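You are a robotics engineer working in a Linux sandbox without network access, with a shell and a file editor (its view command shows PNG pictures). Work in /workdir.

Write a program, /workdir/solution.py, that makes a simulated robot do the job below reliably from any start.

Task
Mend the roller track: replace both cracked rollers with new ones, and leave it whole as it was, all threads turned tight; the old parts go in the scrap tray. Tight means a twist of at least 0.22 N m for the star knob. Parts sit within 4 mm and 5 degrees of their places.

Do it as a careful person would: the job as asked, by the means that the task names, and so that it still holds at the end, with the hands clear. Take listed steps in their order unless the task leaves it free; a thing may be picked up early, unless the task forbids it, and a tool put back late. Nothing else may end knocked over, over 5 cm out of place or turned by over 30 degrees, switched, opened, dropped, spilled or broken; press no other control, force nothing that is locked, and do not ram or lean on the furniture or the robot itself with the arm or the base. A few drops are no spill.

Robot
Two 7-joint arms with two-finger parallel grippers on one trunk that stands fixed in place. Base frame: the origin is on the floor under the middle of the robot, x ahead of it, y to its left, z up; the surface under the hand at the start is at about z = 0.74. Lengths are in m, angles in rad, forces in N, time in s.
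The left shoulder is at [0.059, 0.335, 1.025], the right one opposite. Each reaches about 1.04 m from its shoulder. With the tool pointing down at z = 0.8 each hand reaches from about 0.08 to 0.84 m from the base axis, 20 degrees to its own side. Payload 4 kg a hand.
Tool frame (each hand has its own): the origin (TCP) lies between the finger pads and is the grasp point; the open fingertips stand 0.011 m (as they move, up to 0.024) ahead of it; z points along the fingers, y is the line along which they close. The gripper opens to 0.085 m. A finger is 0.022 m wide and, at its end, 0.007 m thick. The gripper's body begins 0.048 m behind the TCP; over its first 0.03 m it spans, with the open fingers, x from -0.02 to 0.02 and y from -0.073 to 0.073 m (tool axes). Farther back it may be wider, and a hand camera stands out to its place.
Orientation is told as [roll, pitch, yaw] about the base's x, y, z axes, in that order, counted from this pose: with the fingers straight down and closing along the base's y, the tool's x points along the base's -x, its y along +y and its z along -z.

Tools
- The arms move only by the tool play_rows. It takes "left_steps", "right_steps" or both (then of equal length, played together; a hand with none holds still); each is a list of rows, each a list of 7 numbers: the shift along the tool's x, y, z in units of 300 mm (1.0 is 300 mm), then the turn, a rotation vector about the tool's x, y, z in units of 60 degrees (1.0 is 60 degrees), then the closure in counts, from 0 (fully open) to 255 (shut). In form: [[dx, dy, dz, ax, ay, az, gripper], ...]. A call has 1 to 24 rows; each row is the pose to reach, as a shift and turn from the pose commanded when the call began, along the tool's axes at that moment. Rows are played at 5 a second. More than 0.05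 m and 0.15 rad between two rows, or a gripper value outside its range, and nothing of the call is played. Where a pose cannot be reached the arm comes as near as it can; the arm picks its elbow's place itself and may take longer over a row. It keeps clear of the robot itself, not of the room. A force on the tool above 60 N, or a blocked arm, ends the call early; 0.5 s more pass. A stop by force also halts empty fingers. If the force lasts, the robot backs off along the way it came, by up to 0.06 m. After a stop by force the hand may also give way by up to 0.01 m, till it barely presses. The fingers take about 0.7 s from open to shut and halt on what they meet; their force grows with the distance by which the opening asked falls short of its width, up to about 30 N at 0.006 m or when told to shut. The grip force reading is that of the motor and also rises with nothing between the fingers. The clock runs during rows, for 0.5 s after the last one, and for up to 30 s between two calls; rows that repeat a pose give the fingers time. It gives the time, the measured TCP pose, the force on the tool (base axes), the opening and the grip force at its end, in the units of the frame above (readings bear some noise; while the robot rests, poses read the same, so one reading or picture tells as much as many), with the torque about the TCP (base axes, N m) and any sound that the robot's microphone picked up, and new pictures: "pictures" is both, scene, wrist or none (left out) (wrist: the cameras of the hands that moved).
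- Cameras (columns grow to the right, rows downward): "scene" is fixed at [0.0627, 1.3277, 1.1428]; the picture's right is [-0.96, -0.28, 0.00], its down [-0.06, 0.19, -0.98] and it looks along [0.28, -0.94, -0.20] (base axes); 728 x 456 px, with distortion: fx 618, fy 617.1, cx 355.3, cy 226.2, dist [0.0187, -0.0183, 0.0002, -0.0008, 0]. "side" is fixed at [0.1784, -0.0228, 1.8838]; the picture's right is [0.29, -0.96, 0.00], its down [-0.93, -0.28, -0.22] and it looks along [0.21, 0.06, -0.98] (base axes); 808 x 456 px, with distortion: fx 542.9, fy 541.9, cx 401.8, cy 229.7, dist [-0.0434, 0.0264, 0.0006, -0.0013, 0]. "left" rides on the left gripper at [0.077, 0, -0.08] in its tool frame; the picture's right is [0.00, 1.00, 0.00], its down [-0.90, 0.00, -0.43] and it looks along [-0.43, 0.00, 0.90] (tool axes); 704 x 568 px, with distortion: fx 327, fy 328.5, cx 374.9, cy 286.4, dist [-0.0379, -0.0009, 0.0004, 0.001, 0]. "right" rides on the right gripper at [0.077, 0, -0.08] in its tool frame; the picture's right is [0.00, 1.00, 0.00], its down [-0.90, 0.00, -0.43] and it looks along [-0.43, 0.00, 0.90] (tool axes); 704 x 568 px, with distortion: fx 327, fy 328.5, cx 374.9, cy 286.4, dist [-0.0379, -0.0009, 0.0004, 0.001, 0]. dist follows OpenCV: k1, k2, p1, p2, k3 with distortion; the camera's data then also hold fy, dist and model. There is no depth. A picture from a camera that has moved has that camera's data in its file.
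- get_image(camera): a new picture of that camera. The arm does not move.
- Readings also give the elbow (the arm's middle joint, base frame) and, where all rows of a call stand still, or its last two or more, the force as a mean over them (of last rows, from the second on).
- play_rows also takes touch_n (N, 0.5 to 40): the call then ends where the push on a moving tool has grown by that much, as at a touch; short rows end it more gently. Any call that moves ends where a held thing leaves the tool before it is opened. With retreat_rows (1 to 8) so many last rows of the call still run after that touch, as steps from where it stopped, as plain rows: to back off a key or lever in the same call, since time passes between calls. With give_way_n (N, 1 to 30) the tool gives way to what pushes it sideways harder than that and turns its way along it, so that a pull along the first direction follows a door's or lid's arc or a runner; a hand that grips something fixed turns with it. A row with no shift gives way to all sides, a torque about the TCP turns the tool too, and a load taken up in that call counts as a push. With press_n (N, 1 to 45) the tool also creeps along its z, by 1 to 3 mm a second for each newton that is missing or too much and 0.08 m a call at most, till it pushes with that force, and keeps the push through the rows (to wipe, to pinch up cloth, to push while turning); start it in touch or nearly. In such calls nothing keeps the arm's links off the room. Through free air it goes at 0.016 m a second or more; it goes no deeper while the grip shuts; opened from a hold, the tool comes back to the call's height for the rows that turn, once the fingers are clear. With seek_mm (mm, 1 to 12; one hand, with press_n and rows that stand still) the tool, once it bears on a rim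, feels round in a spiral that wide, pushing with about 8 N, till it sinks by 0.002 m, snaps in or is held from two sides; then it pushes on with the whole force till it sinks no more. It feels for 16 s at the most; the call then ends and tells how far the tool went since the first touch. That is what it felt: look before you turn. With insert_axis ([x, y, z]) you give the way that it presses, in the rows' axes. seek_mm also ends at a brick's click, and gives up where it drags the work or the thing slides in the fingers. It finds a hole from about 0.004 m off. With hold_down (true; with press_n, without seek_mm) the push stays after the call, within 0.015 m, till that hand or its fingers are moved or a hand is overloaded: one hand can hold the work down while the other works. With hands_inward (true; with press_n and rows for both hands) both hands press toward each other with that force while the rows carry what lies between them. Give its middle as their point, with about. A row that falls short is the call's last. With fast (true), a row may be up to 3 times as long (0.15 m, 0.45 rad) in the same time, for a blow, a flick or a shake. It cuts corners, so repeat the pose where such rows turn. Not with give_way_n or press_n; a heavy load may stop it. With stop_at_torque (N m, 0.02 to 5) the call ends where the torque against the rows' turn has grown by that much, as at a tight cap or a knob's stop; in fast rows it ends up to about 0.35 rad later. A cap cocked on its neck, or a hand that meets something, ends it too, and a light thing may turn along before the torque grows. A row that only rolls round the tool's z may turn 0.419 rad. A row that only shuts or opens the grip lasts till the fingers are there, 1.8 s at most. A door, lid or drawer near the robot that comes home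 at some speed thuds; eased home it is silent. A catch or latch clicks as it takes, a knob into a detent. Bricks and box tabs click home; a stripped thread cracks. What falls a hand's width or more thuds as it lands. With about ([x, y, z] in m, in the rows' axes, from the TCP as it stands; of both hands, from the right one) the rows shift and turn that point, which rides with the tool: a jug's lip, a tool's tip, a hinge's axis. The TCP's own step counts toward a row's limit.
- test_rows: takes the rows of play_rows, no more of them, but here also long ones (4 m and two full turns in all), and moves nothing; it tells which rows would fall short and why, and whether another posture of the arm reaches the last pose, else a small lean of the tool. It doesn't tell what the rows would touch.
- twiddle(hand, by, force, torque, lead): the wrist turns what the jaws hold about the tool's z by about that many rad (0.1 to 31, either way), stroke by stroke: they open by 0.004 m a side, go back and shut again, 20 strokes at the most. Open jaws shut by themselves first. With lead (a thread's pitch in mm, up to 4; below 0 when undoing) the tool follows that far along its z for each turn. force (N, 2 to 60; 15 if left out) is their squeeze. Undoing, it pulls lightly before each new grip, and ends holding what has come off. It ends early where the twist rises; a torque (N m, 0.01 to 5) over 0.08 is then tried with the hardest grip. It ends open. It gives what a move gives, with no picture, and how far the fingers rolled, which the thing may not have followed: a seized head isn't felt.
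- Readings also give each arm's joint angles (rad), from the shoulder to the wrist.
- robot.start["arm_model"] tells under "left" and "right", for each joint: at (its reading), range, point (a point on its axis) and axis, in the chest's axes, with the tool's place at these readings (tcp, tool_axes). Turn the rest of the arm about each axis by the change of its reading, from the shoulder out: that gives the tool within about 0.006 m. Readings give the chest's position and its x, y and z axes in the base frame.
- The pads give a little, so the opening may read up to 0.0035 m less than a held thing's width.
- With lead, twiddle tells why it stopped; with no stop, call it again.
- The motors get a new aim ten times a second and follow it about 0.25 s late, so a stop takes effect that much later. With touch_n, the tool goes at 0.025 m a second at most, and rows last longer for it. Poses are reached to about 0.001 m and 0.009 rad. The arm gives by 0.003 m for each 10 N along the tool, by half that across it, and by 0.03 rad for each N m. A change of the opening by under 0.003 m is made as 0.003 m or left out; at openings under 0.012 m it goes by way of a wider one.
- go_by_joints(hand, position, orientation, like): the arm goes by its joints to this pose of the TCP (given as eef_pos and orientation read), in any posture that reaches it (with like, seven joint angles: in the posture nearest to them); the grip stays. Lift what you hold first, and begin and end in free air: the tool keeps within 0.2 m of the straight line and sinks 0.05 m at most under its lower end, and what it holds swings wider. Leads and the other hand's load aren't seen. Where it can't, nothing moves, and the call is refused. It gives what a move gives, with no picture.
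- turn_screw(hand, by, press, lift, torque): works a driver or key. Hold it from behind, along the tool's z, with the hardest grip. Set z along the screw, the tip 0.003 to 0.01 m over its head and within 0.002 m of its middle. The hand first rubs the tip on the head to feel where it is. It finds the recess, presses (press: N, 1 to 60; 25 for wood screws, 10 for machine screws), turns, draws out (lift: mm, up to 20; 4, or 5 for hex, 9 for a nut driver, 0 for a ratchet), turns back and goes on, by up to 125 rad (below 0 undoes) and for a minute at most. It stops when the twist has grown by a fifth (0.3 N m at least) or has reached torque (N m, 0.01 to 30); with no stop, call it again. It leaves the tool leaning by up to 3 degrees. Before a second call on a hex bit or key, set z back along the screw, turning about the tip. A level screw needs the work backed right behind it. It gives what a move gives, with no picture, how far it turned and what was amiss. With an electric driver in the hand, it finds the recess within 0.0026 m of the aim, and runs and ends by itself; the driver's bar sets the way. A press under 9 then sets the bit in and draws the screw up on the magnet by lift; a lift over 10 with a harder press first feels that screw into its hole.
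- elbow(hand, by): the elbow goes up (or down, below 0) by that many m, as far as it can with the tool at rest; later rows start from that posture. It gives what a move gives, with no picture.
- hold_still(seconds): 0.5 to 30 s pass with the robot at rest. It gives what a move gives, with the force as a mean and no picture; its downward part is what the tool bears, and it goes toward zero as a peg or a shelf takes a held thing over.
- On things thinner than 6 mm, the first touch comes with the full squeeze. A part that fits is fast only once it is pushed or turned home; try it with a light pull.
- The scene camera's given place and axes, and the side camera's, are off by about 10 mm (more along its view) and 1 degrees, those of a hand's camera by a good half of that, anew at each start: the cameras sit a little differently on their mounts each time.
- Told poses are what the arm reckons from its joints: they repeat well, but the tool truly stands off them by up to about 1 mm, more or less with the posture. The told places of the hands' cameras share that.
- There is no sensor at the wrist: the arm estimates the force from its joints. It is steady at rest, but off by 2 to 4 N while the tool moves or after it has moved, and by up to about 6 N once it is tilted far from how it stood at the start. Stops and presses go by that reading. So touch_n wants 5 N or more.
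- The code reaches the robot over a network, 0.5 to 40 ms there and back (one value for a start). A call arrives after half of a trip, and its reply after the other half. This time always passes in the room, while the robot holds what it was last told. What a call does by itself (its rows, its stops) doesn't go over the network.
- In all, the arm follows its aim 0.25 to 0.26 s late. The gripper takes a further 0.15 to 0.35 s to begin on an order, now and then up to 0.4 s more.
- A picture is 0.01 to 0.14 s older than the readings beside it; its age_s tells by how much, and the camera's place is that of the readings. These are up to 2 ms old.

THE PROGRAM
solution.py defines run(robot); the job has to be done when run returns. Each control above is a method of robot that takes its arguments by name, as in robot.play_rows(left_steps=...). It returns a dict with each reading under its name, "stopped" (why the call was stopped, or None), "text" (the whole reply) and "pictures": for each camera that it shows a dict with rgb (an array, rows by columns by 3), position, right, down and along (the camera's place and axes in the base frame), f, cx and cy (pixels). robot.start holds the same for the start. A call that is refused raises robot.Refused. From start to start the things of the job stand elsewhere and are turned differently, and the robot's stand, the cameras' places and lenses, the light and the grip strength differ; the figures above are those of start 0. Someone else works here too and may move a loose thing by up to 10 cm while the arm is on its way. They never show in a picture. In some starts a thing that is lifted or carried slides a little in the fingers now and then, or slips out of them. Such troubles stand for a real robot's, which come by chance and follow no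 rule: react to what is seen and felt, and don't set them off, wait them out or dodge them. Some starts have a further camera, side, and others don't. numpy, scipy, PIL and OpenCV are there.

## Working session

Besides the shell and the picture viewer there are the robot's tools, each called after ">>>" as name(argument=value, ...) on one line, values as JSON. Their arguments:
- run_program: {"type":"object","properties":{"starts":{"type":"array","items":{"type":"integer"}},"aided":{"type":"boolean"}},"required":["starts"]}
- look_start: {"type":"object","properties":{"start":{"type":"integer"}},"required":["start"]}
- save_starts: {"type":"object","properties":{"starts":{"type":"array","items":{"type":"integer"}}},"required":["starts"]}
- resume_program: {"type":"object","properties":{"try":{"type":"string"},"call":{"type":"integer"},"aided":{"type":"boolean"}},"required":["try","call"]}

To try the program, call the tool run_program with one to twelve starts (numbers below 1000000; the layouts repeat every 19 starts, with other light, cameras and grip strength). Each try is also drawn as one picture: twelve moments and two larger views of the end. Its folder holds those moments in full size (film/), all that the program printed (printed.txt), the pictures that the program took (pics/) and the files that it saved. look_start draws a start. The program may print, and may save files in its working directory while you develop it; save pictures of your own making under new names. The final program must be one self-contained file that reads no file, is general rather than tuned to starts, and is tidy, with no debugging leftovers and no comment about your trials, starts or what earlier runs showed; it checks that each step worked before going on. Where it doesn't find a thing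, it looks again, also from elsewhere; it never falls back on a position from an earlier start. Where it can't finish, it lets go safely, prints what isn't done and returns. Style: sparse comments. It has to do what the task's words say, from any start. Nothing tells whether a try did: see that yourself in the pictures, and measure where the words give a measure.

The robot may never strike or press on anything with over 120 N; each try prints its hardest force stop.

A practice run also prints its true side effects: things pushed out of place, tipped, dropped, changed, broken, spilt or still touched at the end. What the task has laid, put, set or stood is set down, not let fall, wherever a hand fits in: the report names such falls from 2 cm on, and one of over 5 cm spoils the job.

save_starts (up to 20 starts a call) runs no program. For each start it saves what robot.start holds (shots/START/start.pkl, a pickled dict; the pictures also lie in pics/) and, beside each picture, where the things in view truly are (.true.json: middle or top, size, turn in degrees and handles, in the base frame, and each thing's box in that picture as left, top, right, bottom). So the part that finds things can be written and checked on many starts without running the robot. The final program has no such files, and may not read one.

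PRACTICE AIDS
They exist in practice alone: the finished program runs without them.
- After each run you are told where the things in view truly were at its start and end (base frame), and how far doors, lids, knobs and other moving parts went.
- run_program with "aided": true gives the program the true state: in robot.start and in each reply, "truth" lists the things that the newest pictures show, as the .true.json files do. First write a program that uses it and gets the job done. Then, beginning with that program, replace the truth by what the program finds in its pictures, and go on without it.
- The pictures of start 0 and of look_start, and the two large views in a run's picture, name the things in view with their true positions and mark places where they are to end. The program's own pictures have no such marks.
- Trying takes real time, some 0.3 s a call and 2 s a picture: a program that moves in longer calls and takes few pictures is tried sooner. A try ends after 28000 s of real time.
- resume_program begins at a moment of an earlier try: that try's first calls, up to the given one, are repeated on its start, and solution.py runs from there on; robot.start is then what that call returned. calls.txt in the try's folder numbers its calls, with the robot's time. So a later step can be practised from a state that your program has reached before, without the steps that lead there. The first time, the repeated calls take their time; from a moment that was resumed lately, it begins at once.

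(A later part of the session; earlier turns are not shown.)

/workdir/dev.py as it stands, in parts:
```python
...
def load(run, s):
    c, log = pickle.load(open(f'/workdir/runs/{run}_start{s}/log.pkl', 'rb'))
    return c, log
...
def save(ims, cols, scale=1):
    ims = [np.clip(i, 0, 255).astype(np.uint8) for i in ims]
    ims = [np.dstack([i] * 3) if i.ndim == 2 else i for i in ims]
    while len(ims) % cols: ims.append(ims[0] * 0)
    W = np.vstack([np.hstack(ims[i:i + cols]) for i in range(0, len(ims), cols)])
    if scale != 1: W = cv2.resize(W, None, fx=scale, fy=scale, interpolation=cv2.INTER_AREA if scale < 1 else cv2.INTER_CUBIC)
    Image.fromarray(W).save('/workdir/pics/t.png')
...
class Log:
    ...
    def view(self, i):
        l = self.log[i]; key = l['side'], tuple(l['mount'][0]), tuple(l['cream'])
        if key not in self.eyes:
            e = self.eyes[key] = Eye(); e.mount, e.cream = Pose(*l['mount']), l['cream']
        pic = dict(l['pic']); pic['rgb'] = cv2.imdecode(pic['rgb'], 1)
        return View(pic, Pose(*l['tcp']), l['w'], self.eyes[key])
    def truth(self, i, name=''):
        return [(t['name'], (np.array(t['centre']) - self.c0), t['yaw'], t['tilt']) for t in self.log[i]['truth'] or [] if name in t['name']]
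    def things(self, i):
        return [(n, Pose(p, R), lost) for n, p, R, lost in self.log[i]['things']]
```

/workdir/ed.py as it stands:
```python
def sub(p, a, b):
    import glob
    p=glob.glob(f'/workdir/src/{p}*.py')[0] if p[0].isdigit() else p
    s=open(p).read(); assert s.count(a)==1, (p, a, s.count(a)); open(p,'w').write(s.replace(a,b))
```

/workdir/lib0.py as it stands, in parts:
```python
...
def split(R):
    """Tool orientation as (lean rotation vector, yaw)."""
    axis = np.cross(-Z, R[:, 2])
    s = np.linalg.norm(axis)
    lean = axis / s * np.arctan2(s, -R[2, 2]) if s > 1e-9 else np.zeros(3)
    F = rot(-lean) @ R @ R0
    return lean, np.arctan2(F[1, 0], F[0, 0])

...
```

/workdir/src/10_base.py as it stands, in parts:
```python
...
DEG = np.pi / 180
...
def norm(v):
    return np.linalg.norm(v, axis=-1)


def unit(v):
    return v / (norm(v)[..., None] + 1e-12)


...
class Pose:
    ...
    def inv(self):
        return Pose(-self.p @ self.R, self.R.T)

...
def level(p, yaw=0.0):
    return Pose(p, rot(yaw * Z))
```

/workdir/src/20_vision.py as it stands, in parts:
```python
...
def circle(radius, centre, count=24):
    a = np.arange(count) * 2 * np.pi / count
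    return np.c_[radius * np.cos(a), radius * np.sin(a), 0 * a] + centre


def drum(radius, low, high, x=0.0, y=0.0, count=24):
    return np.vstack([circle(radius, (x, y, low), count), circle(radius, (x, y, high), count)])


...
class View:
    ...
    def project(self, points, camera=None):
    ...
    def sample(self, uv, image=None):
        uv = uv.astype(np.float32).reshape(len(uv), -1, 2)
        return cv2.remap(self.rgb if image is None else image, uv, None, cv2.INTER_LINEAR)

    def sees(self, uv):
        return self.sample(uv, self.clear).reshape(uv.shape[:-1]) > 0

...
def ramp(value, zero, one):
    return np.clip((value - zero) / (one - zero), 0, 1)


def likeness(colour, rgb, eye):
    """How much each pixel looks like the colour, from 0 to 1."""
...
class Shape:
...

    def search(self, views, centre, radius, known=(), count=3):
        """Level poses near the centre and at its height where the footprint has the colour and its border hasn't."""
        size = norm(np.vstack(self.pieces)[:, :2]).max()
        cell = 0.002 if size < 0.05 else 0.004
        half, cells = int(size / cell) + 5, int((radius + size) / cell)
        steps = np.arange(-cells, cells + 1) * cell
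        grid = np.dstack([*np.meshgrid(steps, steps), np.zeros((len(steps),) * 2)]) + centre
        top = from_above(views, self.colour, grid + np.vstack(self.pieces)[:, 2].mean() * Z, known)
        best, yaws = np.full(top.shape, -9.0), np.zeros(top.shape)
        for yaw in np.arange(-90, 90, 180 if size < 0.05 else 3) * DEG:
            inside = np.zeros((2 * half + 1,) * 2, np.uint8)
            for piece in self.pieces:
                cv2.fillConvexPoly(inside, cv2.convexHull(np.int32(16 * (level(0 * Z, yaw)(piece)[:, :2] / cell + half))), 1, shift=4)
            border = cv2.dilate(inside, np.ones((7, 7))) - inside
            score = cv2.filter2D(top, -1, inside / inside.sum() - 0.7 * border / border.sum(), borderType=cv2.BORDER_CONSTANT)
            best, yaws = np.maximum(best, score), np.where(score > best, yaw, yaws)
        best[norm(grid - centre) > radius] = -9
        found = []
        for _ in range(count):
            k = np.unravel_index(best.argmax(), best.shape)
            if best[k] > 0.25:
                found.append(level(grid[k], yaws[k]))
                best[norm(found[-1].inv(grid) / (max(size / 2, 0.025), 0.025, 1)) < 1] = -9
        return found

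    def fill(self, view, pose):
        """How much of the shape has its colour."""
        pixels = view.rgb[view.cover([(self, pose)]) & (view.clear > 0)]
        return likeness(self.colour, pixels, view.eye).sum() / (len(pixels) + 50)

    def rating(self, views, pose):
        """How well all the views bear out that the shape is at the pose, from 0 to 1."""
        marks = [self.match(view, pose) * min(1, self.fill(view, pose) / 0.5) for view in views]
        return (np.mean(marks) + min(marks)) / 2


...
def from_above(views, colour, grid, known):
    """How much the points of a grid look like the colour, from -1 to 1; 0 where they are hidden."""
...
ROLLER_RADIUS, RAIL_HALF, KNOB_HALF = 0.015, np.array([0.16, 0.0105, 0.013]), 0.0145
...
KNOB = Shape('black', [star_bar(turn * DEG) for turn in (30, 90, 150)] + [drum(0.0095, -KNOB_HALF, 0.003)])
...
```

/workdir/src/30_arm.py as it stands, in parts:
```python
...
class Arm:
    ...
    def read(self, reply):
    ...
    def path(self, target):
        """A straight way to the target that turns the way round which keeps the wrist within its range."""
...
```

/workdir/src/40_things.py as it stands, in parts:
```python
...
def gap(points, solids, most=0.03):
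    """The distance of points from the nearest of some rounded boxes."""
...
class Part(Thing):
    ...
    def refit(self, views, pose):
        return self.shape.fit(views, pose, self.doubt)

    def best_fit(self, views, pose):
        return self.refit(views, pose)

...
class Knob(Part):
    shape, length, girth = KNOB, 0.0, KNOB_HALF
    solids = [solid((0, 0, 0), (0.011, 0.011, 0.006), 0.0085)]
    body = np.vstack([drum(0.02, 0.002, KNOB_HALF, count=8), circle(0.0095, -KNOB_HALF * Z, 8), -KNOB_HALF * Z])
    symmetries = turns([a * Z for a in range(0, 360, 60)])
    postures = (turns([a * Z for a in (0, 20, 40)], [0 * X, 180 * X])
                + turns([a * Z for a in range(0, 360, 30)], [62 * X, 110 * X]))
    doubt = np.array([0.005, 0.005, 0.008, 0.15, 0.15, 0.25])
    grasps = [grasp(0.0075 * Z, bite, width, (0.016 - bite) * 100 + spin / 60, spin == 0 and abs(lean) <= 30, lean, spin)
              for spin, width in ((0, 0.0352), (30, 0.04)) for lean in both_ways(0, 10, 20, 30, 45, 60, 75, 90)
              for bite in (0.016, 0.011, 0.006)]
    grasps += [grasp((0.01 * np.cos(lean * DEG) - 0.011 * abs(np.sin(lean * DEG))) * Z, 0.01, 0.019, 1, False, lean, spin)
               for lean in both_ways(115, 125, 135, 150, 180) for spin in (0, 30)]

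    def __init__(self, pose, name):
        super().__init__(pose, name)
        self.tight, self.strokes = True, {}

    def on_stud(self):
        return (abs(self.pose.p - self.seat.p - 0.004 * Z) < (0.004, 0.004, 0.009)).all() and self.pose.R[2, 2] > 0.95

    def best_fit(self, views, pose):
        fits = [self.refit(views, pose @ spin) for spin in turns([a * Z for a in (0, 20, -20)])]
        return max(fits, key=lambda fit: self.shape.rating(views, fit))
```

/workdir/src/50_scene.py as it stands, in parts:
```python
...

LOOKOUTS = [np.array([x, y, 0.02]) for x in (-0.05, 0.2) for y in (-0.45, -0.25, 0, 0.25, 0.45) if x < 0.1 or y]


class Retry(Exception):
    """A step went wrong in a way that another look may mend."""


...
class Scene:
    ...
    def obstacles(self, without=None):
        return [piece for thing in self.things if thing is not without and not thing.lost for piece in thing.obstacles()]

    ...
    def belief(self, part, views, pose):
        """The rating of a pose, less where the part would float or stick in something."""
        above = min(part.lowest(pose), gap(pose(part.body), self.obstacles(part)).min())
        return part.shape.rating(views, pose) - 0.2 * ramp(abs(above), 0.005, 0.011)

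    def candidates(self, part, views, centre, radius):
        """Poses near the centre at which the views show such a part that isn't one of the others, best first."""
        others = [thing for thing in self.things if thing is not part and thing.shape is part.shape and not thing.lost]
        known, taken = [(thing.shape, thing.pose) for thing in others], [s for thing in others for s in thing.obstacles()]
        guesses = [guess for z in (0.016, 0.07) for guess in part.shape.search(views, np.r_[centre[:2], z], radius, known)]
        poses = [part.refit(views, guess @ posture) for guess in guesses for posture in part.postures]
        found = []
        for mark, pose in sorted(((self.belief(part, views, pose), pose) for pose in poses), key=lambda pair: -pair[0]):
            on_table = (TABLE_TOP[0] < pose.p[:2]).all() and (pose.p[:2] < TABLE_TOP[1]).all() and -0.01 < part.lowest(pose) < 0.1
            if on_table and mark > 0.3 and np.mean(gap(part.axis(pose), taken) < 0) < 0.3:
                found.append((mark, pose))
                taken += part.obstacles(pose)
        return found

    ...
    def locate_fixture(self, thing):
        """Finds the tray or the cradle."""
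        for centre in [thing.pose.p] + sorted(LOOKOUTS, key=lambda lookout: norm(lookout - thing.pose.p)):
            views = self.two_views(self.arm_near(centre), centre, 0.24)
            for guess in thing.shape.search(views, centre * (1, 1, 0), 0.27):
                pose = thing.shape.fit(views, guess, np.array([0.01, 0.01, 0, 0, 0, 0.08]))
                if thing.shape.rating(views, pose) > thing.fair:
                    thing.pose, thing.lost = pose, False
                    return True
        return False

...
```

View /workdir/pics/t.png

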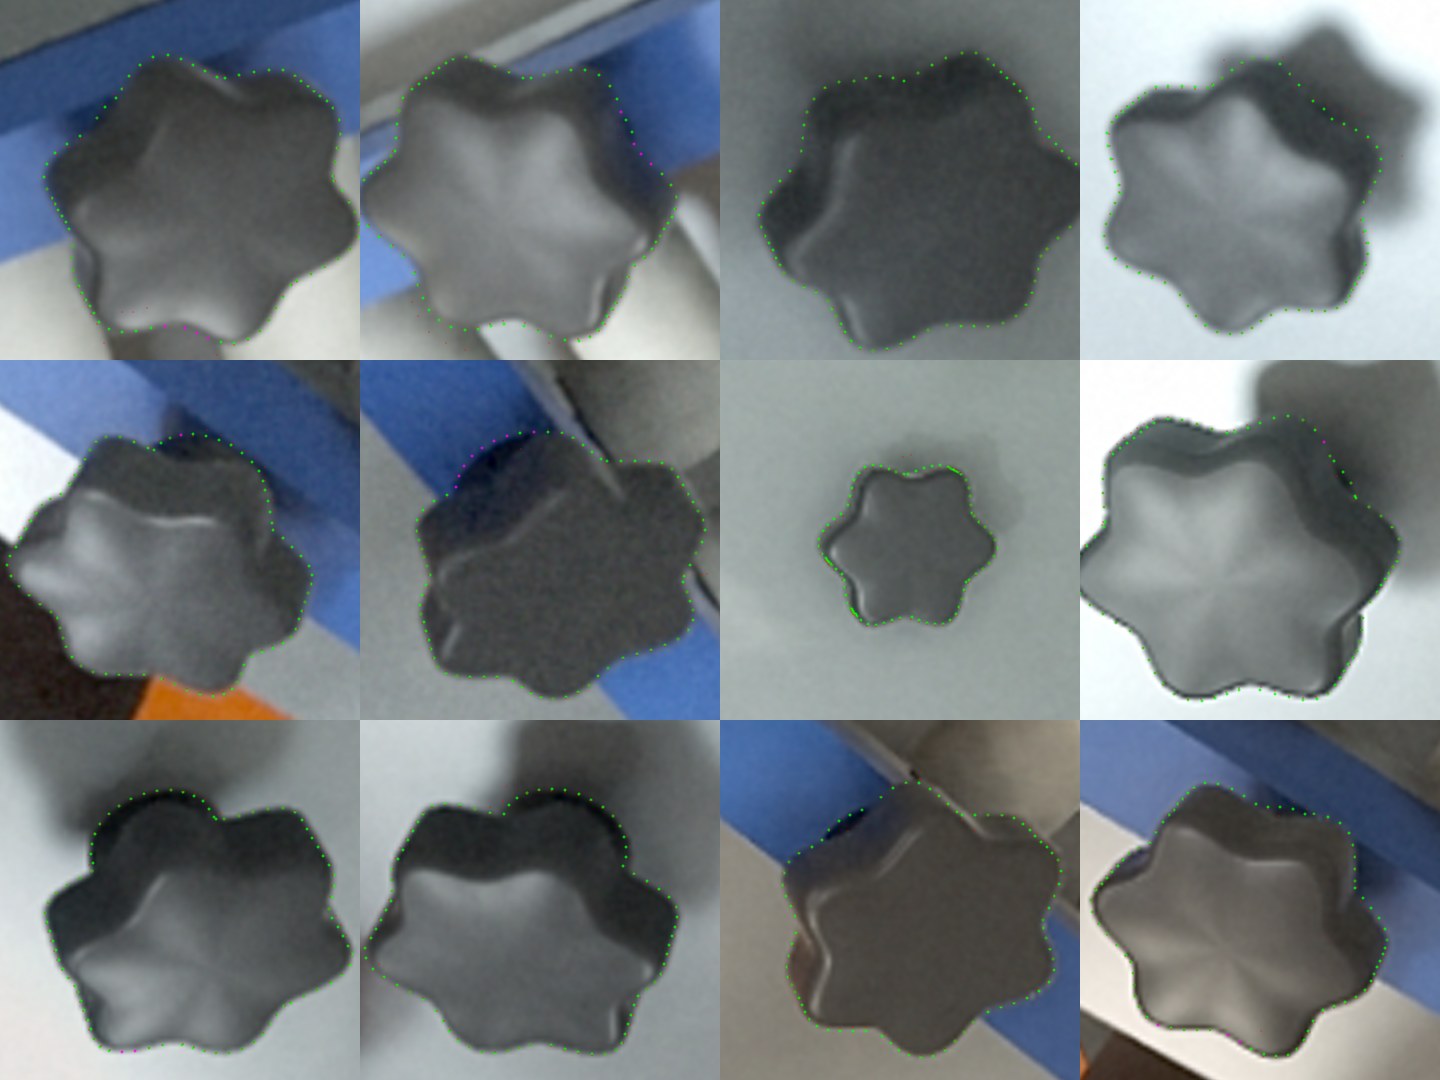

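```bash
cd /workdir && python3 - <<'E'
from ed import sub
sub('20','peak=0.0201','peak=0.0207')
E
cat > bench.py <<'E'
exec(open('/workdir/dev.py').read())
import re, os
KIND={'Knob':Knob,'Rail':Rail,'Roller':Roller}
def scene(L,i):
    J=Scene.__new__(Scene); J.things=[]
    for n,p,lost in L.things(i):
        t=KIND[n](p,n) if n in KIND else globals()[n](p); t.lost=lost; J.things.append(t)
    return J
def pairs(runs,kind,word):
    """view pairs taken while a part of that kind was lost or lay askew"""
    for d in sorted(glob.glob('/workdir/runs/0*_start*')):
        run=d.split('/')[-1][:3]; s=int(d.split('start')[-1])
        if run not in runs or not os.path.exists(d+'/log.pkl'): continue
        L=Log(run,s); i=0
        while i<len(L)-1:
            a,b=L.log[i],L.log[i+1]
            if a['tag'].startswith('locate') and word in a['tag'] and a['tag']==b['tag'] and a['side']==b['side'] and a['t']>200 and len(a['things'])>12:
                parts=[k for k,t in enumerate(a['things']) if t[0]==kind]
                T=[t for t in L.truth(i,word) if 'cradle' not in t[0]]
                for k in parts:
                    th=a['things'][k]; others=[a['things'][j][1] for j in parts if j!=k]
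                    mine=[t for t in T if all(norm(t[1]-o)>0.012 for o in others)]
                    if len(mine)==1 and (th[3] or 8<mine[0][3]%180 and kind=='Knob' or norm(mine[0][1]-th[1])>0.012):
                        V=[L.view(i),L.view(i+1)]; t=mine[0]
                        if all(v.sees(v.project(t[1][None]))[0] for v in V): yield run,s,i,L,k,V,t
                        break
                i+=2
            else: i+=1
if __name__=='__main__':
    kind,word={'k':('Knob','knob'),'r':('Rail','rail'),'o':('Roller','roller')}[sys.argv[1]]; part_no=int(os.environ.get('P',-1))
    good=n=0
    for c,(run,s,i,L,k,V,t) in enumerate(pairs(sys.argv[2].split(','),kind,word)):
        if part_no>=0 and c%2!=part_no: continue
        if len(sys.argv)>3 and f'{s}:{i}' not in sys.argv[3:]: continue
        J=scene(L,i); part=J.things[k]; dist=np.mean([norm(v.camera.p-t[1]) for v in V]); far=V[0].tcp.p[2]>0.2
        t0=time.time(); C=J.candidates(part,V,t[1]+(0.03,-0.02,0),0.27 if far else 0.12)
        tilt=lambda p:round(np.arccos(np.clip(p.R[2,2],-1,1))/DEG)
        hit=[j for j,(m,p) in enumerate(C) if norm(p.p-t[1])<(0.015 if far else 0.005) and (far or kind!='Knob' or abs(tilt(p)-t[3])<9)]
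        ok=bool(hit) and (hit[0]<3 if far else hit[0]==0 and C[0][0]>part.fair); good+=ok; n+=1
        print('ok ' if ok else 'BAD',run,f'{s}:{i}','far' if far else 'near',(t[1]*1000).round().astype(int),t[3],[(round(float(m),2),round(norm(p.p-t[1])*1000),tilt(p)) for m,p in C[:3]],f'{time.time()-t0:.0f}s',flush=True)
    print(good,'of',n)
E
(P=0 python3 bench.py k 024 > b0.txt &  P=1 python3 bench.py k 024 > b1.txt; wait); cat b0.txt b1.txt | sort -k3 | cut -c1-150
```

```text
ok  024 100:33 far [59  1 55] 125 [(0.8, 1, 122), (0.41, 44, 55), (0.31, 130, 67)] 4s
BAD 024 100:35 near [59  1 55] 125 [(0.48, 8, 166), (0.34, 80, 13)] 4s
BAD 024 100:37 near [51  1 54] 127 [(0.45, 12, 59), (0.4, 72, 11)] 4s
ok  024 100:39 near [35  1 54] 125 [(0.6, 4, 128), (0.33, 68, 131), (0.31, 34, 121)] 4s
BAD 024 100:42 near [42  1 55] 124 [(0.39, 7, 54), (0.34, 38, 107), (0.31, 117, 104)] 4s
BAD 024 100:44 near [42  1 55] 124 [(0.4, 7, 53)] 4s
BAD 024 100:46 near [42  1 55] 124 [(0.39, 8, 121), (0.31, 40, 114)] 4s
ok  024 100:48 far [42  1 55] 124 [(0.8, 1, 122), (0.45, 245, 112), (0.36, 36, 77)] 4s
BAD 024 100:50 near [42  1 55] 124 [(0.41, 8, 120), (0.33, 39, 110)] 4s
ok  024 100:52 near [25  1 54] 125 [(0.74, 1, 124), (0.37, 71, 108), (0.33, 39, 72)] 4s
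ok  024 100:55 near [25  1 54] 125 [(0.69, 1, 124), (0.34, 90, 46), (0.31, 43, 102)] 4s
BAD 024 100:58 near [25  1 54] 125 [(0.53, 7, 169), (0.32, 86, 114)] 4s
ok  024 100:61 near [25  1 54] 125 [(0.71, 1, 125), (0.37, 92, 49), (0.3, 44, 103)] 4s
BAD 024 100:63 near [43  1 54] 125 [(0.47, 11, 176), (0.33, 109, 51)] 4s
BAD 024 100:65 near [43  1 54] 125 [(0.53, 10, 168), (0.34, 78, 132)] 4s
ok  024 100:67 near [28  1 54] 126 [(0.72, 1, 125)] 4s
ok  024 100:69 near [40  1 54] 126 [(0.71, 1, 125), (0.32, 106, 51)] 4s
ok  024 100:71 near [23  1 54] 125 [(0.59, 5, 128), (0.33, 36, 125), (0.31, 87, 112)] 4s
ok  024 101:124 far [-53 -53  59] 58 [(0.71, 1, 59), (0.61, 15, 121), (0.31, 36, 178)] 4s
ok  024 101:126 near [-53 -53  59] 58 [(0.79, 1, 59)] 4s
BAD 024 101:128 near [-41 -52  66] 114 [(0.37, 16, 68)] 4s
BAD 024 101:130 near [-41 -52  66] 114 [(0.49, 14, 62), (0.31, 54, 65)] 4s
ok  024 101:132 near [-41 -52  66] 114 [(0.7, 2, 114)] 4s
ok  024 101:134 far [-41 -52  66] 114 [(0.89, 1, 113), (0.58, 15, 67), (0.32, 25, 60)] 4s
BAD 024 101:136 near [-41 -52  66] 114 [(0.52, 14, 67)] 4s
ok  024 101:140 near [   5 -480   18] 90 [(0.8, 2, 90)] 3s
ok  024 101:153 far [177 147  18] 90 [(0.41, 1, 76), (0.3, 242, 172)] 4s
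ok  024 101:155 near [177 147  18] 90 [(0.62, 1, 89), (0.35, 129, 52), (0.35, 80, 53)] 4s
ok  024 101:157 near [168 145  16] 62 [(0.58, 2, 56)] 4s
ok  024 101:159 near [165 159  18] 90 [(0.76, 1, 88), (0.32, 84, 52), (0.31, 135, 51)] 4s
ok  024 101:161 near [145 182  18] 90 [(0.88, 1, 89), (0.34, 60, 121), (0.33, 113, 52)] 4s
BAD 024 101:163 near [133 213  18] 90 [(0.43, 4, 68)] 4s
ok  024 101:165 near [133 213  18] 90 [(0.89, 1, 89)] 4s
ok  024 101:33 far [-108  -51   92] 0 [(0.88, 1, 2), (0.38, 174, 70)] 4s
ok  024 101:35 near [-108  -51   92] 0 [(0.84, 1, 0)] 4s
ok  024 102:114 near [ 194 -321   16] 62 [(0.58, 2, 61), (0.57, 13, 116)] 4s
ok  024 102:118 near [ 194 -321   16] 62 [(0.58, 2, 63), (0.55, 14, 114)] 4s
ok  024 102:122 near [ 194 -321   16] 62 [(0.6, 2, 63), (0.55, 14, 115)] 4s
ok  024 102:126 near [ 194 -321   16] 62 [(0.59, 2, 64), (0.55, 14, 115)] 4s
ok  024 102:130 near [ 194 -321   16] 62 [(0.58, 2, 64), (0.54, 14, 115)] 4s
ok  024 102:134 near [ 194 -321   16] 62 [(0.6, 3, 64), (0.55, 13, 115)] 4s
ok  024 102:138 near [ 194 -321   16] 62 [(0.6, 2, 63), (0.55, 15, 115)] 4s
ok  024 102:142 near [ 194 -321   16] 62 [(0.59, 2, 64), (0.54, 14, 115)] 3s
ok  024 102:146 near [ 194 -321   16] 62 [(0.58, 3, 64), (0.54, 13, 115)] 3s
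ok  024 102:150 near [ 194 -321   16] 62 [(0.58, 3, 63), (0.53, 13, 115)] 4s
ok  024 102:154 near [ 194 -321   16] 62 [(0.59, 2, 64), (0.53, 14, 115)] 3s
ok  024 102:158 near [ 194 -321   16] 62 [(0.59, 2, 64), (0.54, 14, 115)] 3s
ok  024 102:162 near [ 194 -321   16] 62 [(0.57, 2, 63), (0.54, 14, 114)] 3s
ok  024 102:27 far [ 194 -321   16] 62 [(0.58, 1, 62), (0.3, 196, 57)] 4s
ok  024 102:29 near [ 194 -321   16] 62 [(0.58, 2, 60), (0.43, 14, 116)] 3s
ok  024 102:35 far [ 194 -321   16] 62 [(0.59, 2, 61), (0.58, 14, 115)] 4s
BAD 024 103:101 near [148  27  18] 90 [(0.42, 2, 66)] 4s
ok  024 103:106 far [   7 -211   18] 90 [(0.59, 1, 69), (0.32, 184, 71)] 4s
ok  024 103:108 near [   7 -211   18] 90 [(0.78, 1, 91)] 4s
ok  024 103:110 near [  10 -217   16] 61 [(0.67, 1, 59)] 4s
BAD 024 103:112 near [  79 -195   18] 90 [(0.38, 3, 79)] 4s
BAD 024 103:114 near [  79 -195   18] 90 [] 4s
BAD 024 103:116 near [  79 -195   18] 90 [] 4s
ok  024 103:118 far [  79 -195   18] 90 [(0.84, 1, 94), (0.33, 51, 101), (0.33, 245, 62)] 4s
BAD 024 103:120 near [  79 -195   18] 90 [] 5s
BAD 024 103:122 near [  79 -195   18] 90 [] 4s
BAD 024 103:124 near [  79 -195   18] 90 [] 4s
BAD 024 103:128 near [  79 -195   18] 90 [(0.48, 2, 90)] 4s
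BAD 024 103:130 near [  79 -195   18] 90 [] 4s
BAD 024 103:132 near [  79 -195   18] 90 [] 4s
ok  024 103:134 far [  79 -195   18] 90 [(0.49, 5, 177), (0.36, 203, 69), (0.3, 173, 74)] 5s
BAD 024 103:136 near [  79 -195   18] 90 [] 4s
BAD 024 103:140 near [  79 -195   18] 90 [] 5s
ok  024 103:142 far [  79 -195   18] 90 [(0.85, 2, 88), (0.38, 62, 109)] 4s
BAD 024 103:144 near [  79 -195   18] 90 [] 5s
BAD 024 103:146 near [  79 -195   18] 90 [] 4s
BAD 024 103:148 near [  79 -195   18] 90 [] 4s
BAD 024 103:150 near [  79 -195   18] 90 [] 5s
BAD 024 103:152 near [  79 -195   18] 90 [] 4s
BAD 024 103:154 near [  79 -195   18] 90 [] 4s
ok  024 103:156 far [  79 -195   18] 90 [(0.5, 9, 106), (0.48, 17, 71), (0.46, 53, 74)] 5s
BAD 024 103:158 near [  79 -195   18] 90 [] 4s
BAD 024 103:160 near [  79 -195   18] 90 [(0.34, 3, 68)] 5s
BAD 024 103:162 near [  79 -195   18] 90 [(0.51, 2, 89)] 4s
BAD 024 103:164 near [  79 -195   18] 90 [] 4s
BAD 024 103:166 near [  79 -195   18] 90 [] 4s
ok  024 103:170 far [  79 -195   18] 90 [(0.53, 8, 71)] 4s
BAD 024 103:172 near [  79 -195   18] 90 [] 4s
BAD 024 103:27 far [134  -4  18] 90 [(0.46, 216, 13), (0.36, 51, 53)] 4s
BAD 024 103:31 near [134  -4  18] 90 [(0.41, 8, 60)] 4s
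BAD 024 103:33 near [134  -4  18] 90 [(0.37, 8, 64)] 4s
BAD 024 103:35 far [134  -4  18] 90 [(0.4, 117, 65), (0.36, 153, 60)] 4s
BAD 024 103:37 near [134  -4  18] 90 [(0.48, 2, 106)] 4s
BAD 024 103:39 near [134  -4  18] 90 [] 4s
BAD 024 103:41 near [134  -4  18] 90 [] 4s
BAD 024 103:43 far [134  -4  18] 90 [(0.41, 208, 63), (0.35, 215, 108), (0.34, 229, 62)] 4s
ok  024 103:55 far [134  -4  18] 90 [(0.77, 2, 94), (0.32, 63, 58)] 4s
BAD 024 103:57 near [134  -4  18] 90 [(0.3, 4, 58)] 4s
ok  024 103:59 near [148  27  18] 90 [(0.78, 1, 89)] 4s
BAD 024 103:61 near [148  27  18] 90 [(0.43, 1, 121)] 4s
BAD 024 103:63 near [148  27  18] 90 [(0.41, 4, 50), (0.33, 123, 108)] 4s
ok  024 103:65 far [148  27  18] 90 [(0.57, 2, 116), (0.34, 223, 169), (0.3, 248, 61)] 4s
BAD 024 103:67 near [148  27  18] 90 [(0.4, 1, 121), (0.34, 123, 108)] 4s
BAD 024 103:69 near [148  27  18] 90 [(0.41, 1, 123), (0.31, 123, 109)] 4s
ok  024 103:71 near [148  27  18] 90 [(0.79, 1, 90)] 4s
BAD 024 103:85 near [148  27  18] 90 [(0.46, 2, 119)] 4s
BAD 024 103:87 near [148  27  18] 90 [(0.42, 1, 119)] 4s
BAD 024 103:89 near [148  27  18] 90 [(0.35, 4, 48)] 4s
BAD 024 103:91 near [148  27  18] 90 [(0.43, 2, 124)] 4s
BAD 024 103:93 near [148  27  18] 90 [(0.44, 1, 120)] 4s
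BAD 024 103:95 near [148  27  18] 90 [(0.45, 2, 122)] 4s
BAD 024 103:97 far [148  27  18] 90 [(0.33, 110, 65)] 4s
ok  024 103:99 near [148  27  18] 90 [(0.87, 2, 91), (0.36, 60, 63)] 4s
ok  024 105:121 far [  84 -219   16] 61 [(0.83, 1, 62), (0.58, 14, 119)] 5s
ok  024 105:123 near [  84 -219   16] 61 [(0.85, 1, 62), (0.68, 14, 118)] 4s
ok  024 105:125 near [  66 -218   14] 0 [(0.82, 0, 1)] 4s
ok  024 108:27 far [ 188 -265   14] 0 [(0.68, 0, 1), (0.42, 251, 63), (0.39, 168, 59)] 5s
ok  024 108:29 near [ 188 -265   14] 0 [(0.68, 0, 2), (0.63, 15, 179)] 4s
ok  024 108:34 far [-97  17  92] 0 [(0.83, 1, 1), (0.33, 192, 63), (0.31, 207, 118)] 5s
ok  024 108:36 near [-97  17  92] 0 [(0.81, 1, 4)] 4s
BAD 024 21:27 far [ 178 -282   14] 0 [(0.35, 240, 65)] 5s
BAD 024 21:29 near [ 178 -282   14] 0 [(0.34, 37, 118)] 4s
BAD 024 21:31 near [ 178 -282   14] 0 [(0.33, 27, 118)] 4s
BAD 024 21:33 far [ 178 -282   14] 0 [(0.39, 158, 58), (0.38, 181, 58), (0.37, 208, 60)] 5s
BAD 024 21:35 far [ 178 -282   14] 0 [(0.32, 38, 118)] 5s
BAD 024 21:37 near [ 178 -282   14] 0 [(0.37, 32, 118)] 4s
BAD 024 21:39 near [ 178 -282   14] 0 [(0.36, 32, 119)] 4s
BAD 024 21:41 far [ 178 -282   14] 0 [(0.32, 200, 118), (0.31, 189, 116)] 4s
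BAD 024 21:43 far [ 178 -282   14] 0 [(0.34, 149, 14)] 5s
ok  024 21:51 far [ 178 -282   14] 0 [(0.41, 171, 54), (0.32, 13, 10)] 4s
BAD 024 21:53 far [ 178 -282   14] 0 [(0.31, 232, 102)] 4s
29 of 63
30 of 63
```

```bash
cd /workdir && cat > t20.py <<'E'
exec(open('/workdir/dev.py').read())
ims=[]; Ls={}
for a in sys.argv[2:]:
    s,i=map(int,a.split(':')); L=Ls.setdefault(s,None) or Log(sys.argv[1],s); Ls[s]=L
    things=[p.p for n,p,l in L.things(i) if n=='Knob' and not l]
    T=L.truth(i,'knob'); t=min(T,key=lambda t:min(norm(L.view(j).project(t[1])-(375,286)) for j in (i,i+1))-t[3])
    for j in (i,i+1):
        v=L.view(j); uv=v.project(t[1]); c=cv2.getRectSubPix(v.rgb,(130,130),tuple(map(float,uv)))
        ims+=[cv2.resize(255*(c/255)**.7,None,fx=1.5,fy=1.5),cv2.resize(np.dstack([255*likeness('black',c,v.eye)]*3),None,fx=1.5,fy=1.5)]
save(ims,8)
E
python3 t20.py 024 103:114 103:120 103:61 103:31 100:42 101:128 102:29 21:29 108:29 101:163
```

```text
(no output)
```

View /workdir/pics/t.png

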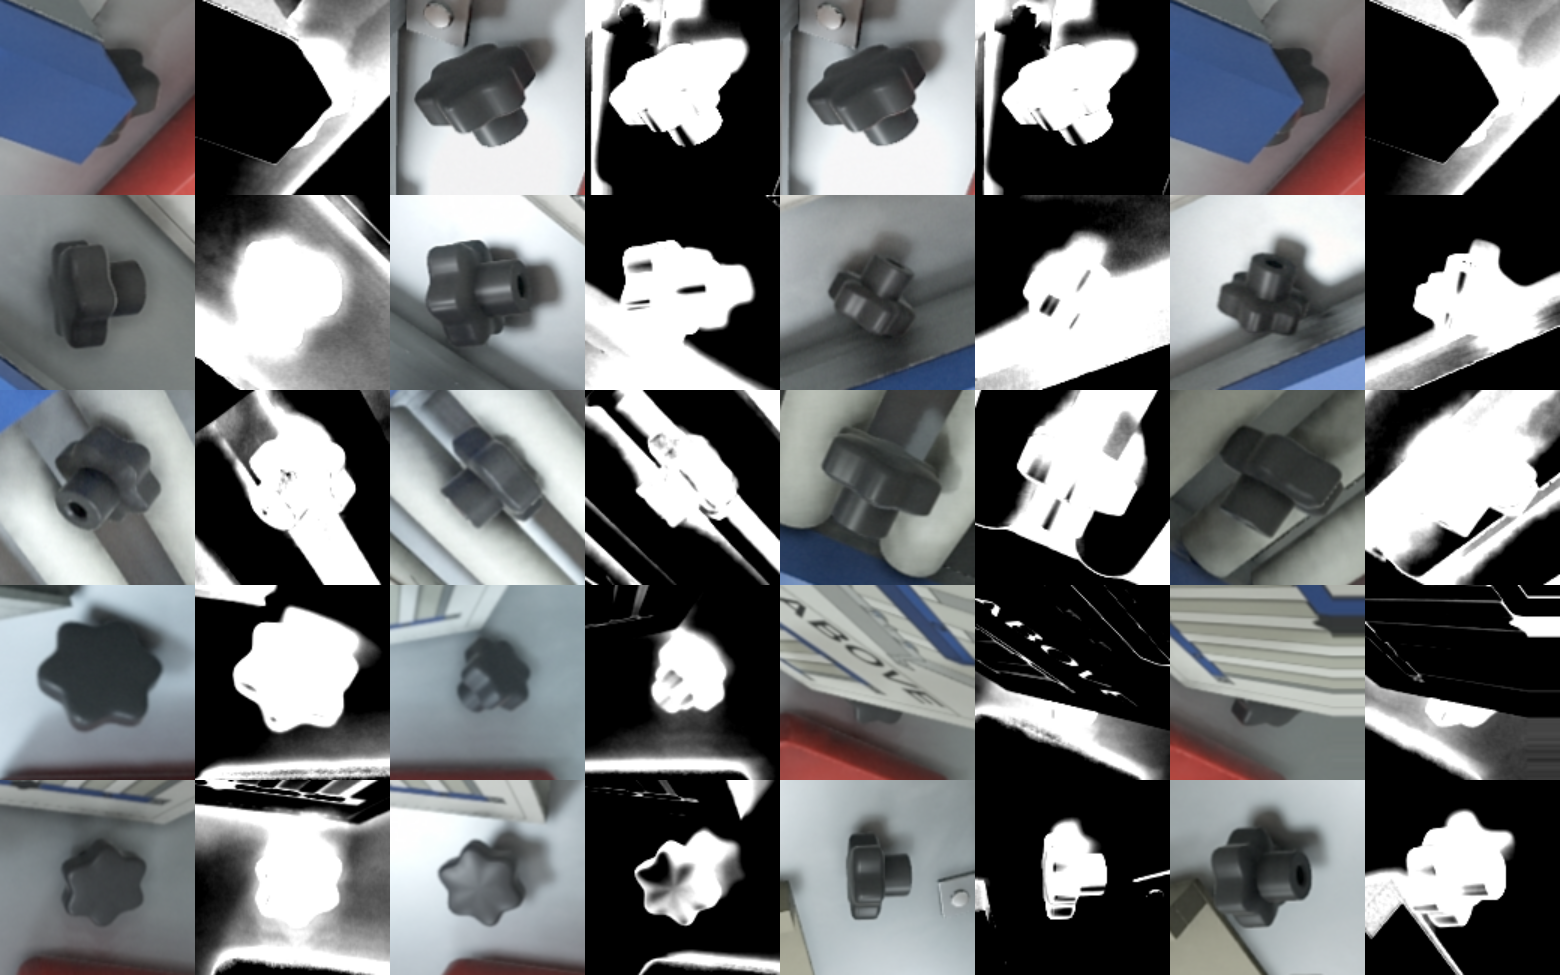

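```bash
cd /workdir && cat > bench2.py <<'E'
exec(open('/workdir/bench.py').read().split("if __name__")[0])
from multiprocessing import Pool
def collect(runs,kind,word):
    out=[]; seen=[]
    for run,s,i,L,k,V,t in pairs(runs,kind,word):
        key=np.r_[t[1],V[0].tcp.p,V[1].tcp.p]; key2=np.r_[t[1],V[1].tcp.p,V[0].tcp.p]
        if any(r==(run,s) and min(abs(key-o).max(),abs(key2-o).max())<0.008 for r,o in seen): continue
        seen.append(((run,s),key)); J=scene(L,i)
        hidden=[np.mean([(gap(t[1]+np.linspace(.02,.16,30)[:,None]*unit(v.camera.p-t[1])+o,[x for th in J.things if th is not J.things[k] and not th.lost for x in (th.obstacles()[:8] if isinstance(th,Bench) else th.obstacles())])<0).any() for o in circle(.012,0,6)]) for v in V]
        if max(hidden)>0.4 or (run,s)==('024',21): continue
        out.append((run,s,i,k,t))
    return out
LOGS={}
def one(c):
    run,s,i,k,t=c; L=LOGS.get((run,s)) or LOGS.setdefault((run,s),Log(run,s)); V=[L.view(i),L.view(i+1)]
    J=scene(L,i); part=J.things[k]; far=min(v.tcp.p[2] for v in V)-t[1][2]>0.17
    t0=time.time(); C=J.candidates(part,V,t[1]+(0.03,-0.02,0),0.27 if far else 0.12)
    tilt=lambda p:round(np.arccos(np.clip(p.R[2,2],-1,1))/DEG)
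    hit=[j for j,(m,p) in enumerate(C) if norm(p.p-t[1])<(0.02 if far else 0.005) and (far or not isinstance(part,Knob) or abs(tilt(p)-t[3])<9)]
    ok=bool(hit) and (hit[0]<3 if far else hit[0]==0 and C[0][0]>part.fair)
    wrong=max([m for j,(m,p) in enumerate(C) if norm(p.p-t[1])>0.03]+[0])
    return ok,far,(C[hit[0]][0] if hit else 0),wrong,time.time()-t0,f"{run} {s}:{i} {'far' if far else 'near'} {(t[1]*1000).round().astype(int)} {t[3]} {[(round(float(m),2),round(norm(p.p-t[1])*1000),tilt(p)) for m,p in C[:3]]}"
if __name__=='__main__':
    kind,word={'k':('Knob','knob'),'r':('Rail','rail'),'o':('Roller','roller')}[sys.argv[1]]
    f=f'cases_{sys.argv[1]}_{sys.argv[2]}.pkl'
    if not os.path.exists(f): pickle.dump(collect(sys.argv[2].split(','),kind,word),open(f,'wb'))
    cv2.setNumThreads(1)
    R=Pool(2).map(one,pickle.load(open(f,'rb')),1)
    if os.environ.get('V'):
        for r in R:
            if not r[0] or os.environ['V']=='2': print('ok ' if r[0] else 'BAD',r[-1])
    for far in (0,1):
        A=np.array([r[:5] for r in R if r[1]==far],float)
        if len(A): print('far' if far else 'near',int(A[:,0].sum()),'of',len(A),'mark',np.percentile(A[A[:,0]>0,2],[10,50]).round(2),'wrong',np.percentile(A[:,3],[50,100]).round(2),'time',A[:,4].mean().round(1))
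E
export OMP_NUM_THREADS=1 OPENBLAS_NUM_THREADS=1; time python3 bench2.py k 024
```

```text
near 24 of 44 mark [0.59 0.78] wrong [0.  0.4] time 4.4
far 16 of 19 mark [0.49 0.7 ] wrong [0.33 0.46] time 4.4
real	2m26.367s
user	4m38.381s
sys	0m1.359s
```

```bash
cd /workdir && python3 - <<'E'
from ed import sub
s=open('src/20_vision.py').read()
i,j=s.index("    def search(self"),s.index("    def fill(self")
s=s[:i]+'''    def search(self, views, centre, radius, heights=(0,), known=(), count=3):
        """Level poses near the centre at which the footprint has the colour and its border hasn't."""
        points = np.vstack(self.pieces)
        size = norm(points[:, :2]).max()
        cell = 0.002 if size < 0.05 else 0.004
        half, cells = int(size / cell) + 5, int((radius + size) / cell)
        steps = np.arange(-cells, cells + 1) * cell
        grid = np.dstack([*np.meshgrid(steps + centre[0], steps + centre[1]), np.zeros((len(steps),) * 2)])
        tops = [from_above(views, self.colour, grid + (z + points[:, 2].mean()) * Z, known) for z in heights]
        best, ways = np.full(grid.shape[:2], -9.0), np.zeros((*grid.shape[:2], 2))
        for yaw in np.arange(-90, 90, 180 if size < 0.05 else 3) * DEG:
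            inside = np.zeros((2 * half + 1,) * 2, np.uint8)
            for piece in self.pieces:
                cv2.fillConvexPoly(inside, cv2.convexHull(np.int32(16 * (level(0 * Z, yaw)(piece)[:, :2] / cell + half))), 1, shift=4)
            border = cv2.dilate(inside, np.ones((7, 7))) - inside
            for z, top in zip(heights, tops):
                score = cv2.filter2D(top, -1, inside / inside.sum() - 0.7 * border / border.sum(), borderType=cv2.BORDER_CONSTANT)
                ways[score > best], best = (z, yaw), np.maximum(best, score)
        best[norm(grid[..., :2] - centre[:2]) > radius] = -9
        found = []
        for _ in range(count):
            k = np.unravel_index(best.argmax(), best.shape)
            if best[k] > 0.25:
                found.append(level(grid[k] + ways[k][0] * Z, ways[k][1]))
                best[norm(found[-1].inv(grid)[..., :2] / (max(size / 2, 0.025), 0.025)) < 1] = -9
        return found

'''+s[j:]
open('src/20_vision.py','w').write(s)
sub('50', """        guesses = [guess for z in (0.016, 0.07) for guess in part.shape.search(views, np.r_[centre[:2], z], radius, known)]
        poses = [part.refit(views, guess @ posture) for guess in guesses for posture in part.postures]
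        found = []
        for mark, pose in sorted(((self.belief(part, views, pose), pose) for pose in poses), key=lambda pair: -pair[0]):
""", """        poses = []
        for guess in part.shape.search(views, centre, radius, np.arange(0.015, 0.1, 0.013), known, 6):
            fits = sorted((part.refit(views, guess @ posture) for posture in part.postures), key=lambda fit: -part.shape.rating(views, fit))
            poses += [part.best_fit(views, fit) for fit in fits[:4]]
        found = []
        for mark, pose in sorted(((self.belief(part, views, pose), pose) for pose in poses), key=lambda pair: -pair[0]):
""")
sub('50', "thing.shape.search(views, centre * (1, 1, 0), 0.27)", "thing.shape.search(views, centre, 0.27)")
sub('40', "[62 * X, 110 * X]))", "[62 * X, 90 * X, 118 * X]))")
E
export OMP_NUM_THREADS=1 OPENBLAS_NUM_THREADS=1; time V=1 python3 bench2.py k 024
```

```text
BAD 024 101:126 near [-53 -53  59] 58 [(0.69, 14, 120)]
BAD 024 101:128 near [-41 -52  66] 114 [(0.47, 15, 68)]
BAD 024 101:130 near [-41 -52  66] 114 [(0.53, 15, 72)]
BAD 024 101:136 near [-41 -52  66] 114 [(0.53, 14, 67)]
BAD 024 103:27 far [134  -4  18] 90 [(0.47, 217, 17), (0.37, 96, 71), (0.31, 216, 93)]
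BAD 024 103:33 near [134  -4  18] 90 []
BAD 024 103:35 far [134  -4  18] 90 [(0.45, 97, 112)]
BAD 024 103:37 near [134  -4  18] 90 [(0.31, 53, 119)]
BAD 024 103:39 near [134  -4  18] 90 []
BAD 024 103:41 near [134  -4  18] 90 []
BAD 024 103:55 far [134  -4  18] 90 [(0.36, 31, 87)]
BAD 024 103:97 far [148  27  18] 90 []
BAD 024 103:150 near [  79 -195   18] 90 [(0.3, 57, 71)]
BAD 024 103:160 near [  79 -195   18] 90 []
near 34 of 44 mark [0.6  0.78] wrong [0.   0.39] time 7.9
far 15 of 19 mark [0.53 0.78] wrong [0.35 0.47] time 7.7
real	4m10.502s
user	8m5.963s
sys	0m1.443s
```

```bash
cd /workdir && python3 - <<'E'
from ed import sub
sub('20',"return ramp(light, -0.6, -1.1) * ramp(abs(yellow + 0.06), 0.4, 0.2)","return ramp(light, -0.5, -1.5) * ramp(abs(yellow + 0.06), 0.4, 0.2)")
sub('20',"self.fill(view, pose) / 0.5","self.fill(view, pose) / (0.3 if self.colour == 'black' else 0.5)")
sub('20',"[drum(0.0095, -KNOB_HALF, 0.003)])","[drum(0.0095, -KNOB_HALF, 0.003)], [(-KNOB_HALF * Z, 0.004)])")
E
export OMP_NUM_THREADS=1 OPENBLAS_NUM_THREADS=1; time V=1 python3 bench2.py k 024
```

```text
BAD 024 101:130 near [-41 -52  66] 114 [(0.55, 14, 63)]
BAD 024 103:27 far [134  -4  18] 90 [(0.37, 212, 119), (0.33, 230, 88), (0.3, 215, 91)]
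BAD 024 103:35 far [134  -4  18] 90 [(0.44, 27, 65)]
BAD 024 103:37 near [134  -4  18] 90 [(0.33, 23, 66), (0.3, 58, 121)]
BAD 024 103:39 near [134  -4  18] 90 [(0.31, 40, 49), (0.31, 29, 80)]
BAD 024 103:41 near [134  -4  18] 90 [(0.35, 27, 121)]
BAD 024 103:55 far [134  -4  18] 90 [(0.37, 39, 81)]
BAD 024 103:97 far [148  27  18] 90 []
BAD 024 103:150 near [  79 -195   18] 90 []
BAD 024 103:160 near [  79 -195   18] 90 [(0.34, 44, 72)]
near 38 of 44 mark [0.64 0.78] wrong [0.15 0.47] time 8.4
far 15 of 19 mark [0.64 0.79] wrong [0.32 0.42] time 8.5
real	4m29.596s
user	8m41.508s
sys	0m1.529s
```

```bash
cd /workdir && cat > t21.py <<'E'
exec(open('/workdir/bench.py').read().split("if __name__")[0])
C=pickle.load(open('cases_k_024.pkl','rb')); ims=[]
for run,s,i,k,t in C:
    if f'{s}:{i}' in sys.argv[1:]:
        L=Log(run,s); V=[L.view(i),L.view(i+1)]; st=np.arange(-50,51)*.002
        grid=np.dstack([*np.meshgrid(st,st),np.zeros((101,101))])+t[1]+0.004*Z
        row=[255*(v.sample(v.project(grid))/255)**.7 for v in V]+[np.dstack([127*(1+from_above(W,'black',grid,[]))]*3) for W in ([V[0]],[V[1]],V)]
        ims+=[cv2.resize(r,None,fx=2.5,fy=2.5) for r in row]
        G=KNOB.search(V,t[1],0.12,np.arange(0.015,0.1,0.013),[],12); print(s,i,[((g.p-t[1])*1000).round().astype(int).tolist() for g in G])
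save(ims,5)
E
python3 t21.py 103:37 103:150 103:97 103:27
```

```text
103 27 [[6, -6, 62], [-20, -4, -3], [-18, -56, 10], [-18, -82, 10], [-22, 22, -3], [-22, -114, -3], [-22, -30, -3], [-12, 46, 23], [-24, 116, -3], [-118, 8, 36], [-24, 88, -3], [4, 20, 49]]
103 37 [[22, 22, 75], [-12, 10, 23], [-4, 34, 36], [-32, -6, -3], [6, 58, 49], [-70, -84, 49], [-30, 28, -3], [10, -2, -3], [-20, -114, 10], [24, 76, 75], [-4, -90, 36], [-116, -28, 49]]
103 97 [[0, 32, 75], [-36, 24, -3], [2, 2, -3], [-26, 48, 23], [-20, 74, 36], [-8, 96, 62], [-30, -2, 10], [-38, 98, -3], [-26, -94, 23], [0, 58, 75], [-14, -72, 49], [26, 32, 75]]
103 150 [[16, 0, 23], [-70, 96, 75], [44, 86, 23], [38, 112, 10], [34, 46, -3]]
```

View /workdir/pics/t.png

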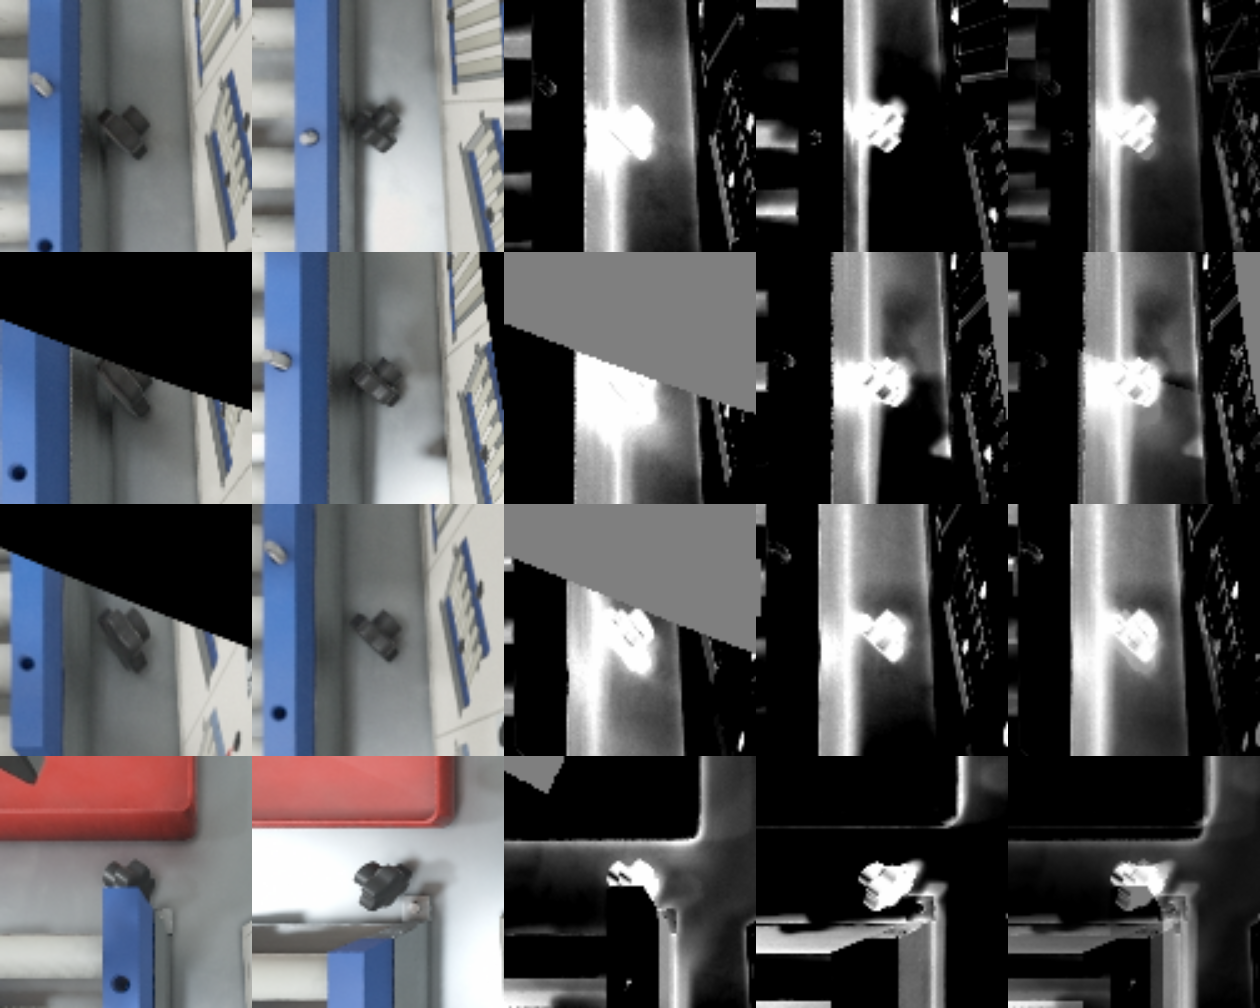

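```bash
cd /workdir && python3 - <<'E'
from ed import sub
s=open('src/20_vision.py').read(); o=open('src_bak1/20_vision.py').read()
cut=lambda s:(s.index("    def search(self"),s.index("    def fill(self"))
i,j=cut(s); a,b=cut(o)
open('src/20_vision.py','w').write(s[:i]+o[a:b]+s[j:])
sub('50', """        poses = []
        for guess in part.shape.search(views, centre, radius, np.arange(0.015, 0.1, 0.013), known, 6):
            fits""", """        poses = []
        for guess in [guess for z in HEIGHTS for guess in part.shape.search(views, np.r_[centre[:2], z], radius, known)]:
            fits""")
sub('50', "thing.shape.search(views, centre, 0.27)", "thing.shape.search(views, centre * (1, 1, 0), 0.27)")
sub('50', """

class Retry(""", """HEIGHTS = (0.016, 0.038, 0.06, 0.088)


class Retry(""")
sub('50', "if x < 0.1 or y]HEIGHTS", "if x < 0.1 or y]\nHEIGHTS") if "y]HEIGHTS" in open('src/50_scene.py').read() else None
E
sed -n 1,12p src/50_scene.py; export OMP_NUM_THREADS=1 OPENBLAS_NUM_THREADS=1; time V=1 python3 bench2.py k 024
```

```text
# ---------------------------------------------------------------- getting about and finding things

LOOKOUTS = [np.array([x, y, 0.02]) for x in (-0.05, 0.2) for y in (-0.45, -0.25, 0, 0.25, 0.45) if x < 0.1 or y]
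HEIGHTS = (0.016, 0.038, 0.06, 0.088)


class Retry(Exception):
    """A step went wrong in a way that another look may mend."""


BAD 024 103:35 far [134  -4  18] 90 [(0.44, 62, 112), (0.42, 27, 65)]
near 44 of 44 mark [0.63 0.77] wrong [0.33 0.49] time 15.4
far 18 of 19 mark [0.66 0.8 ] wrong [0.37 0.44] time 16.3
real	8m21.091s
user	16m15.372s
sys	0m1.363s
```

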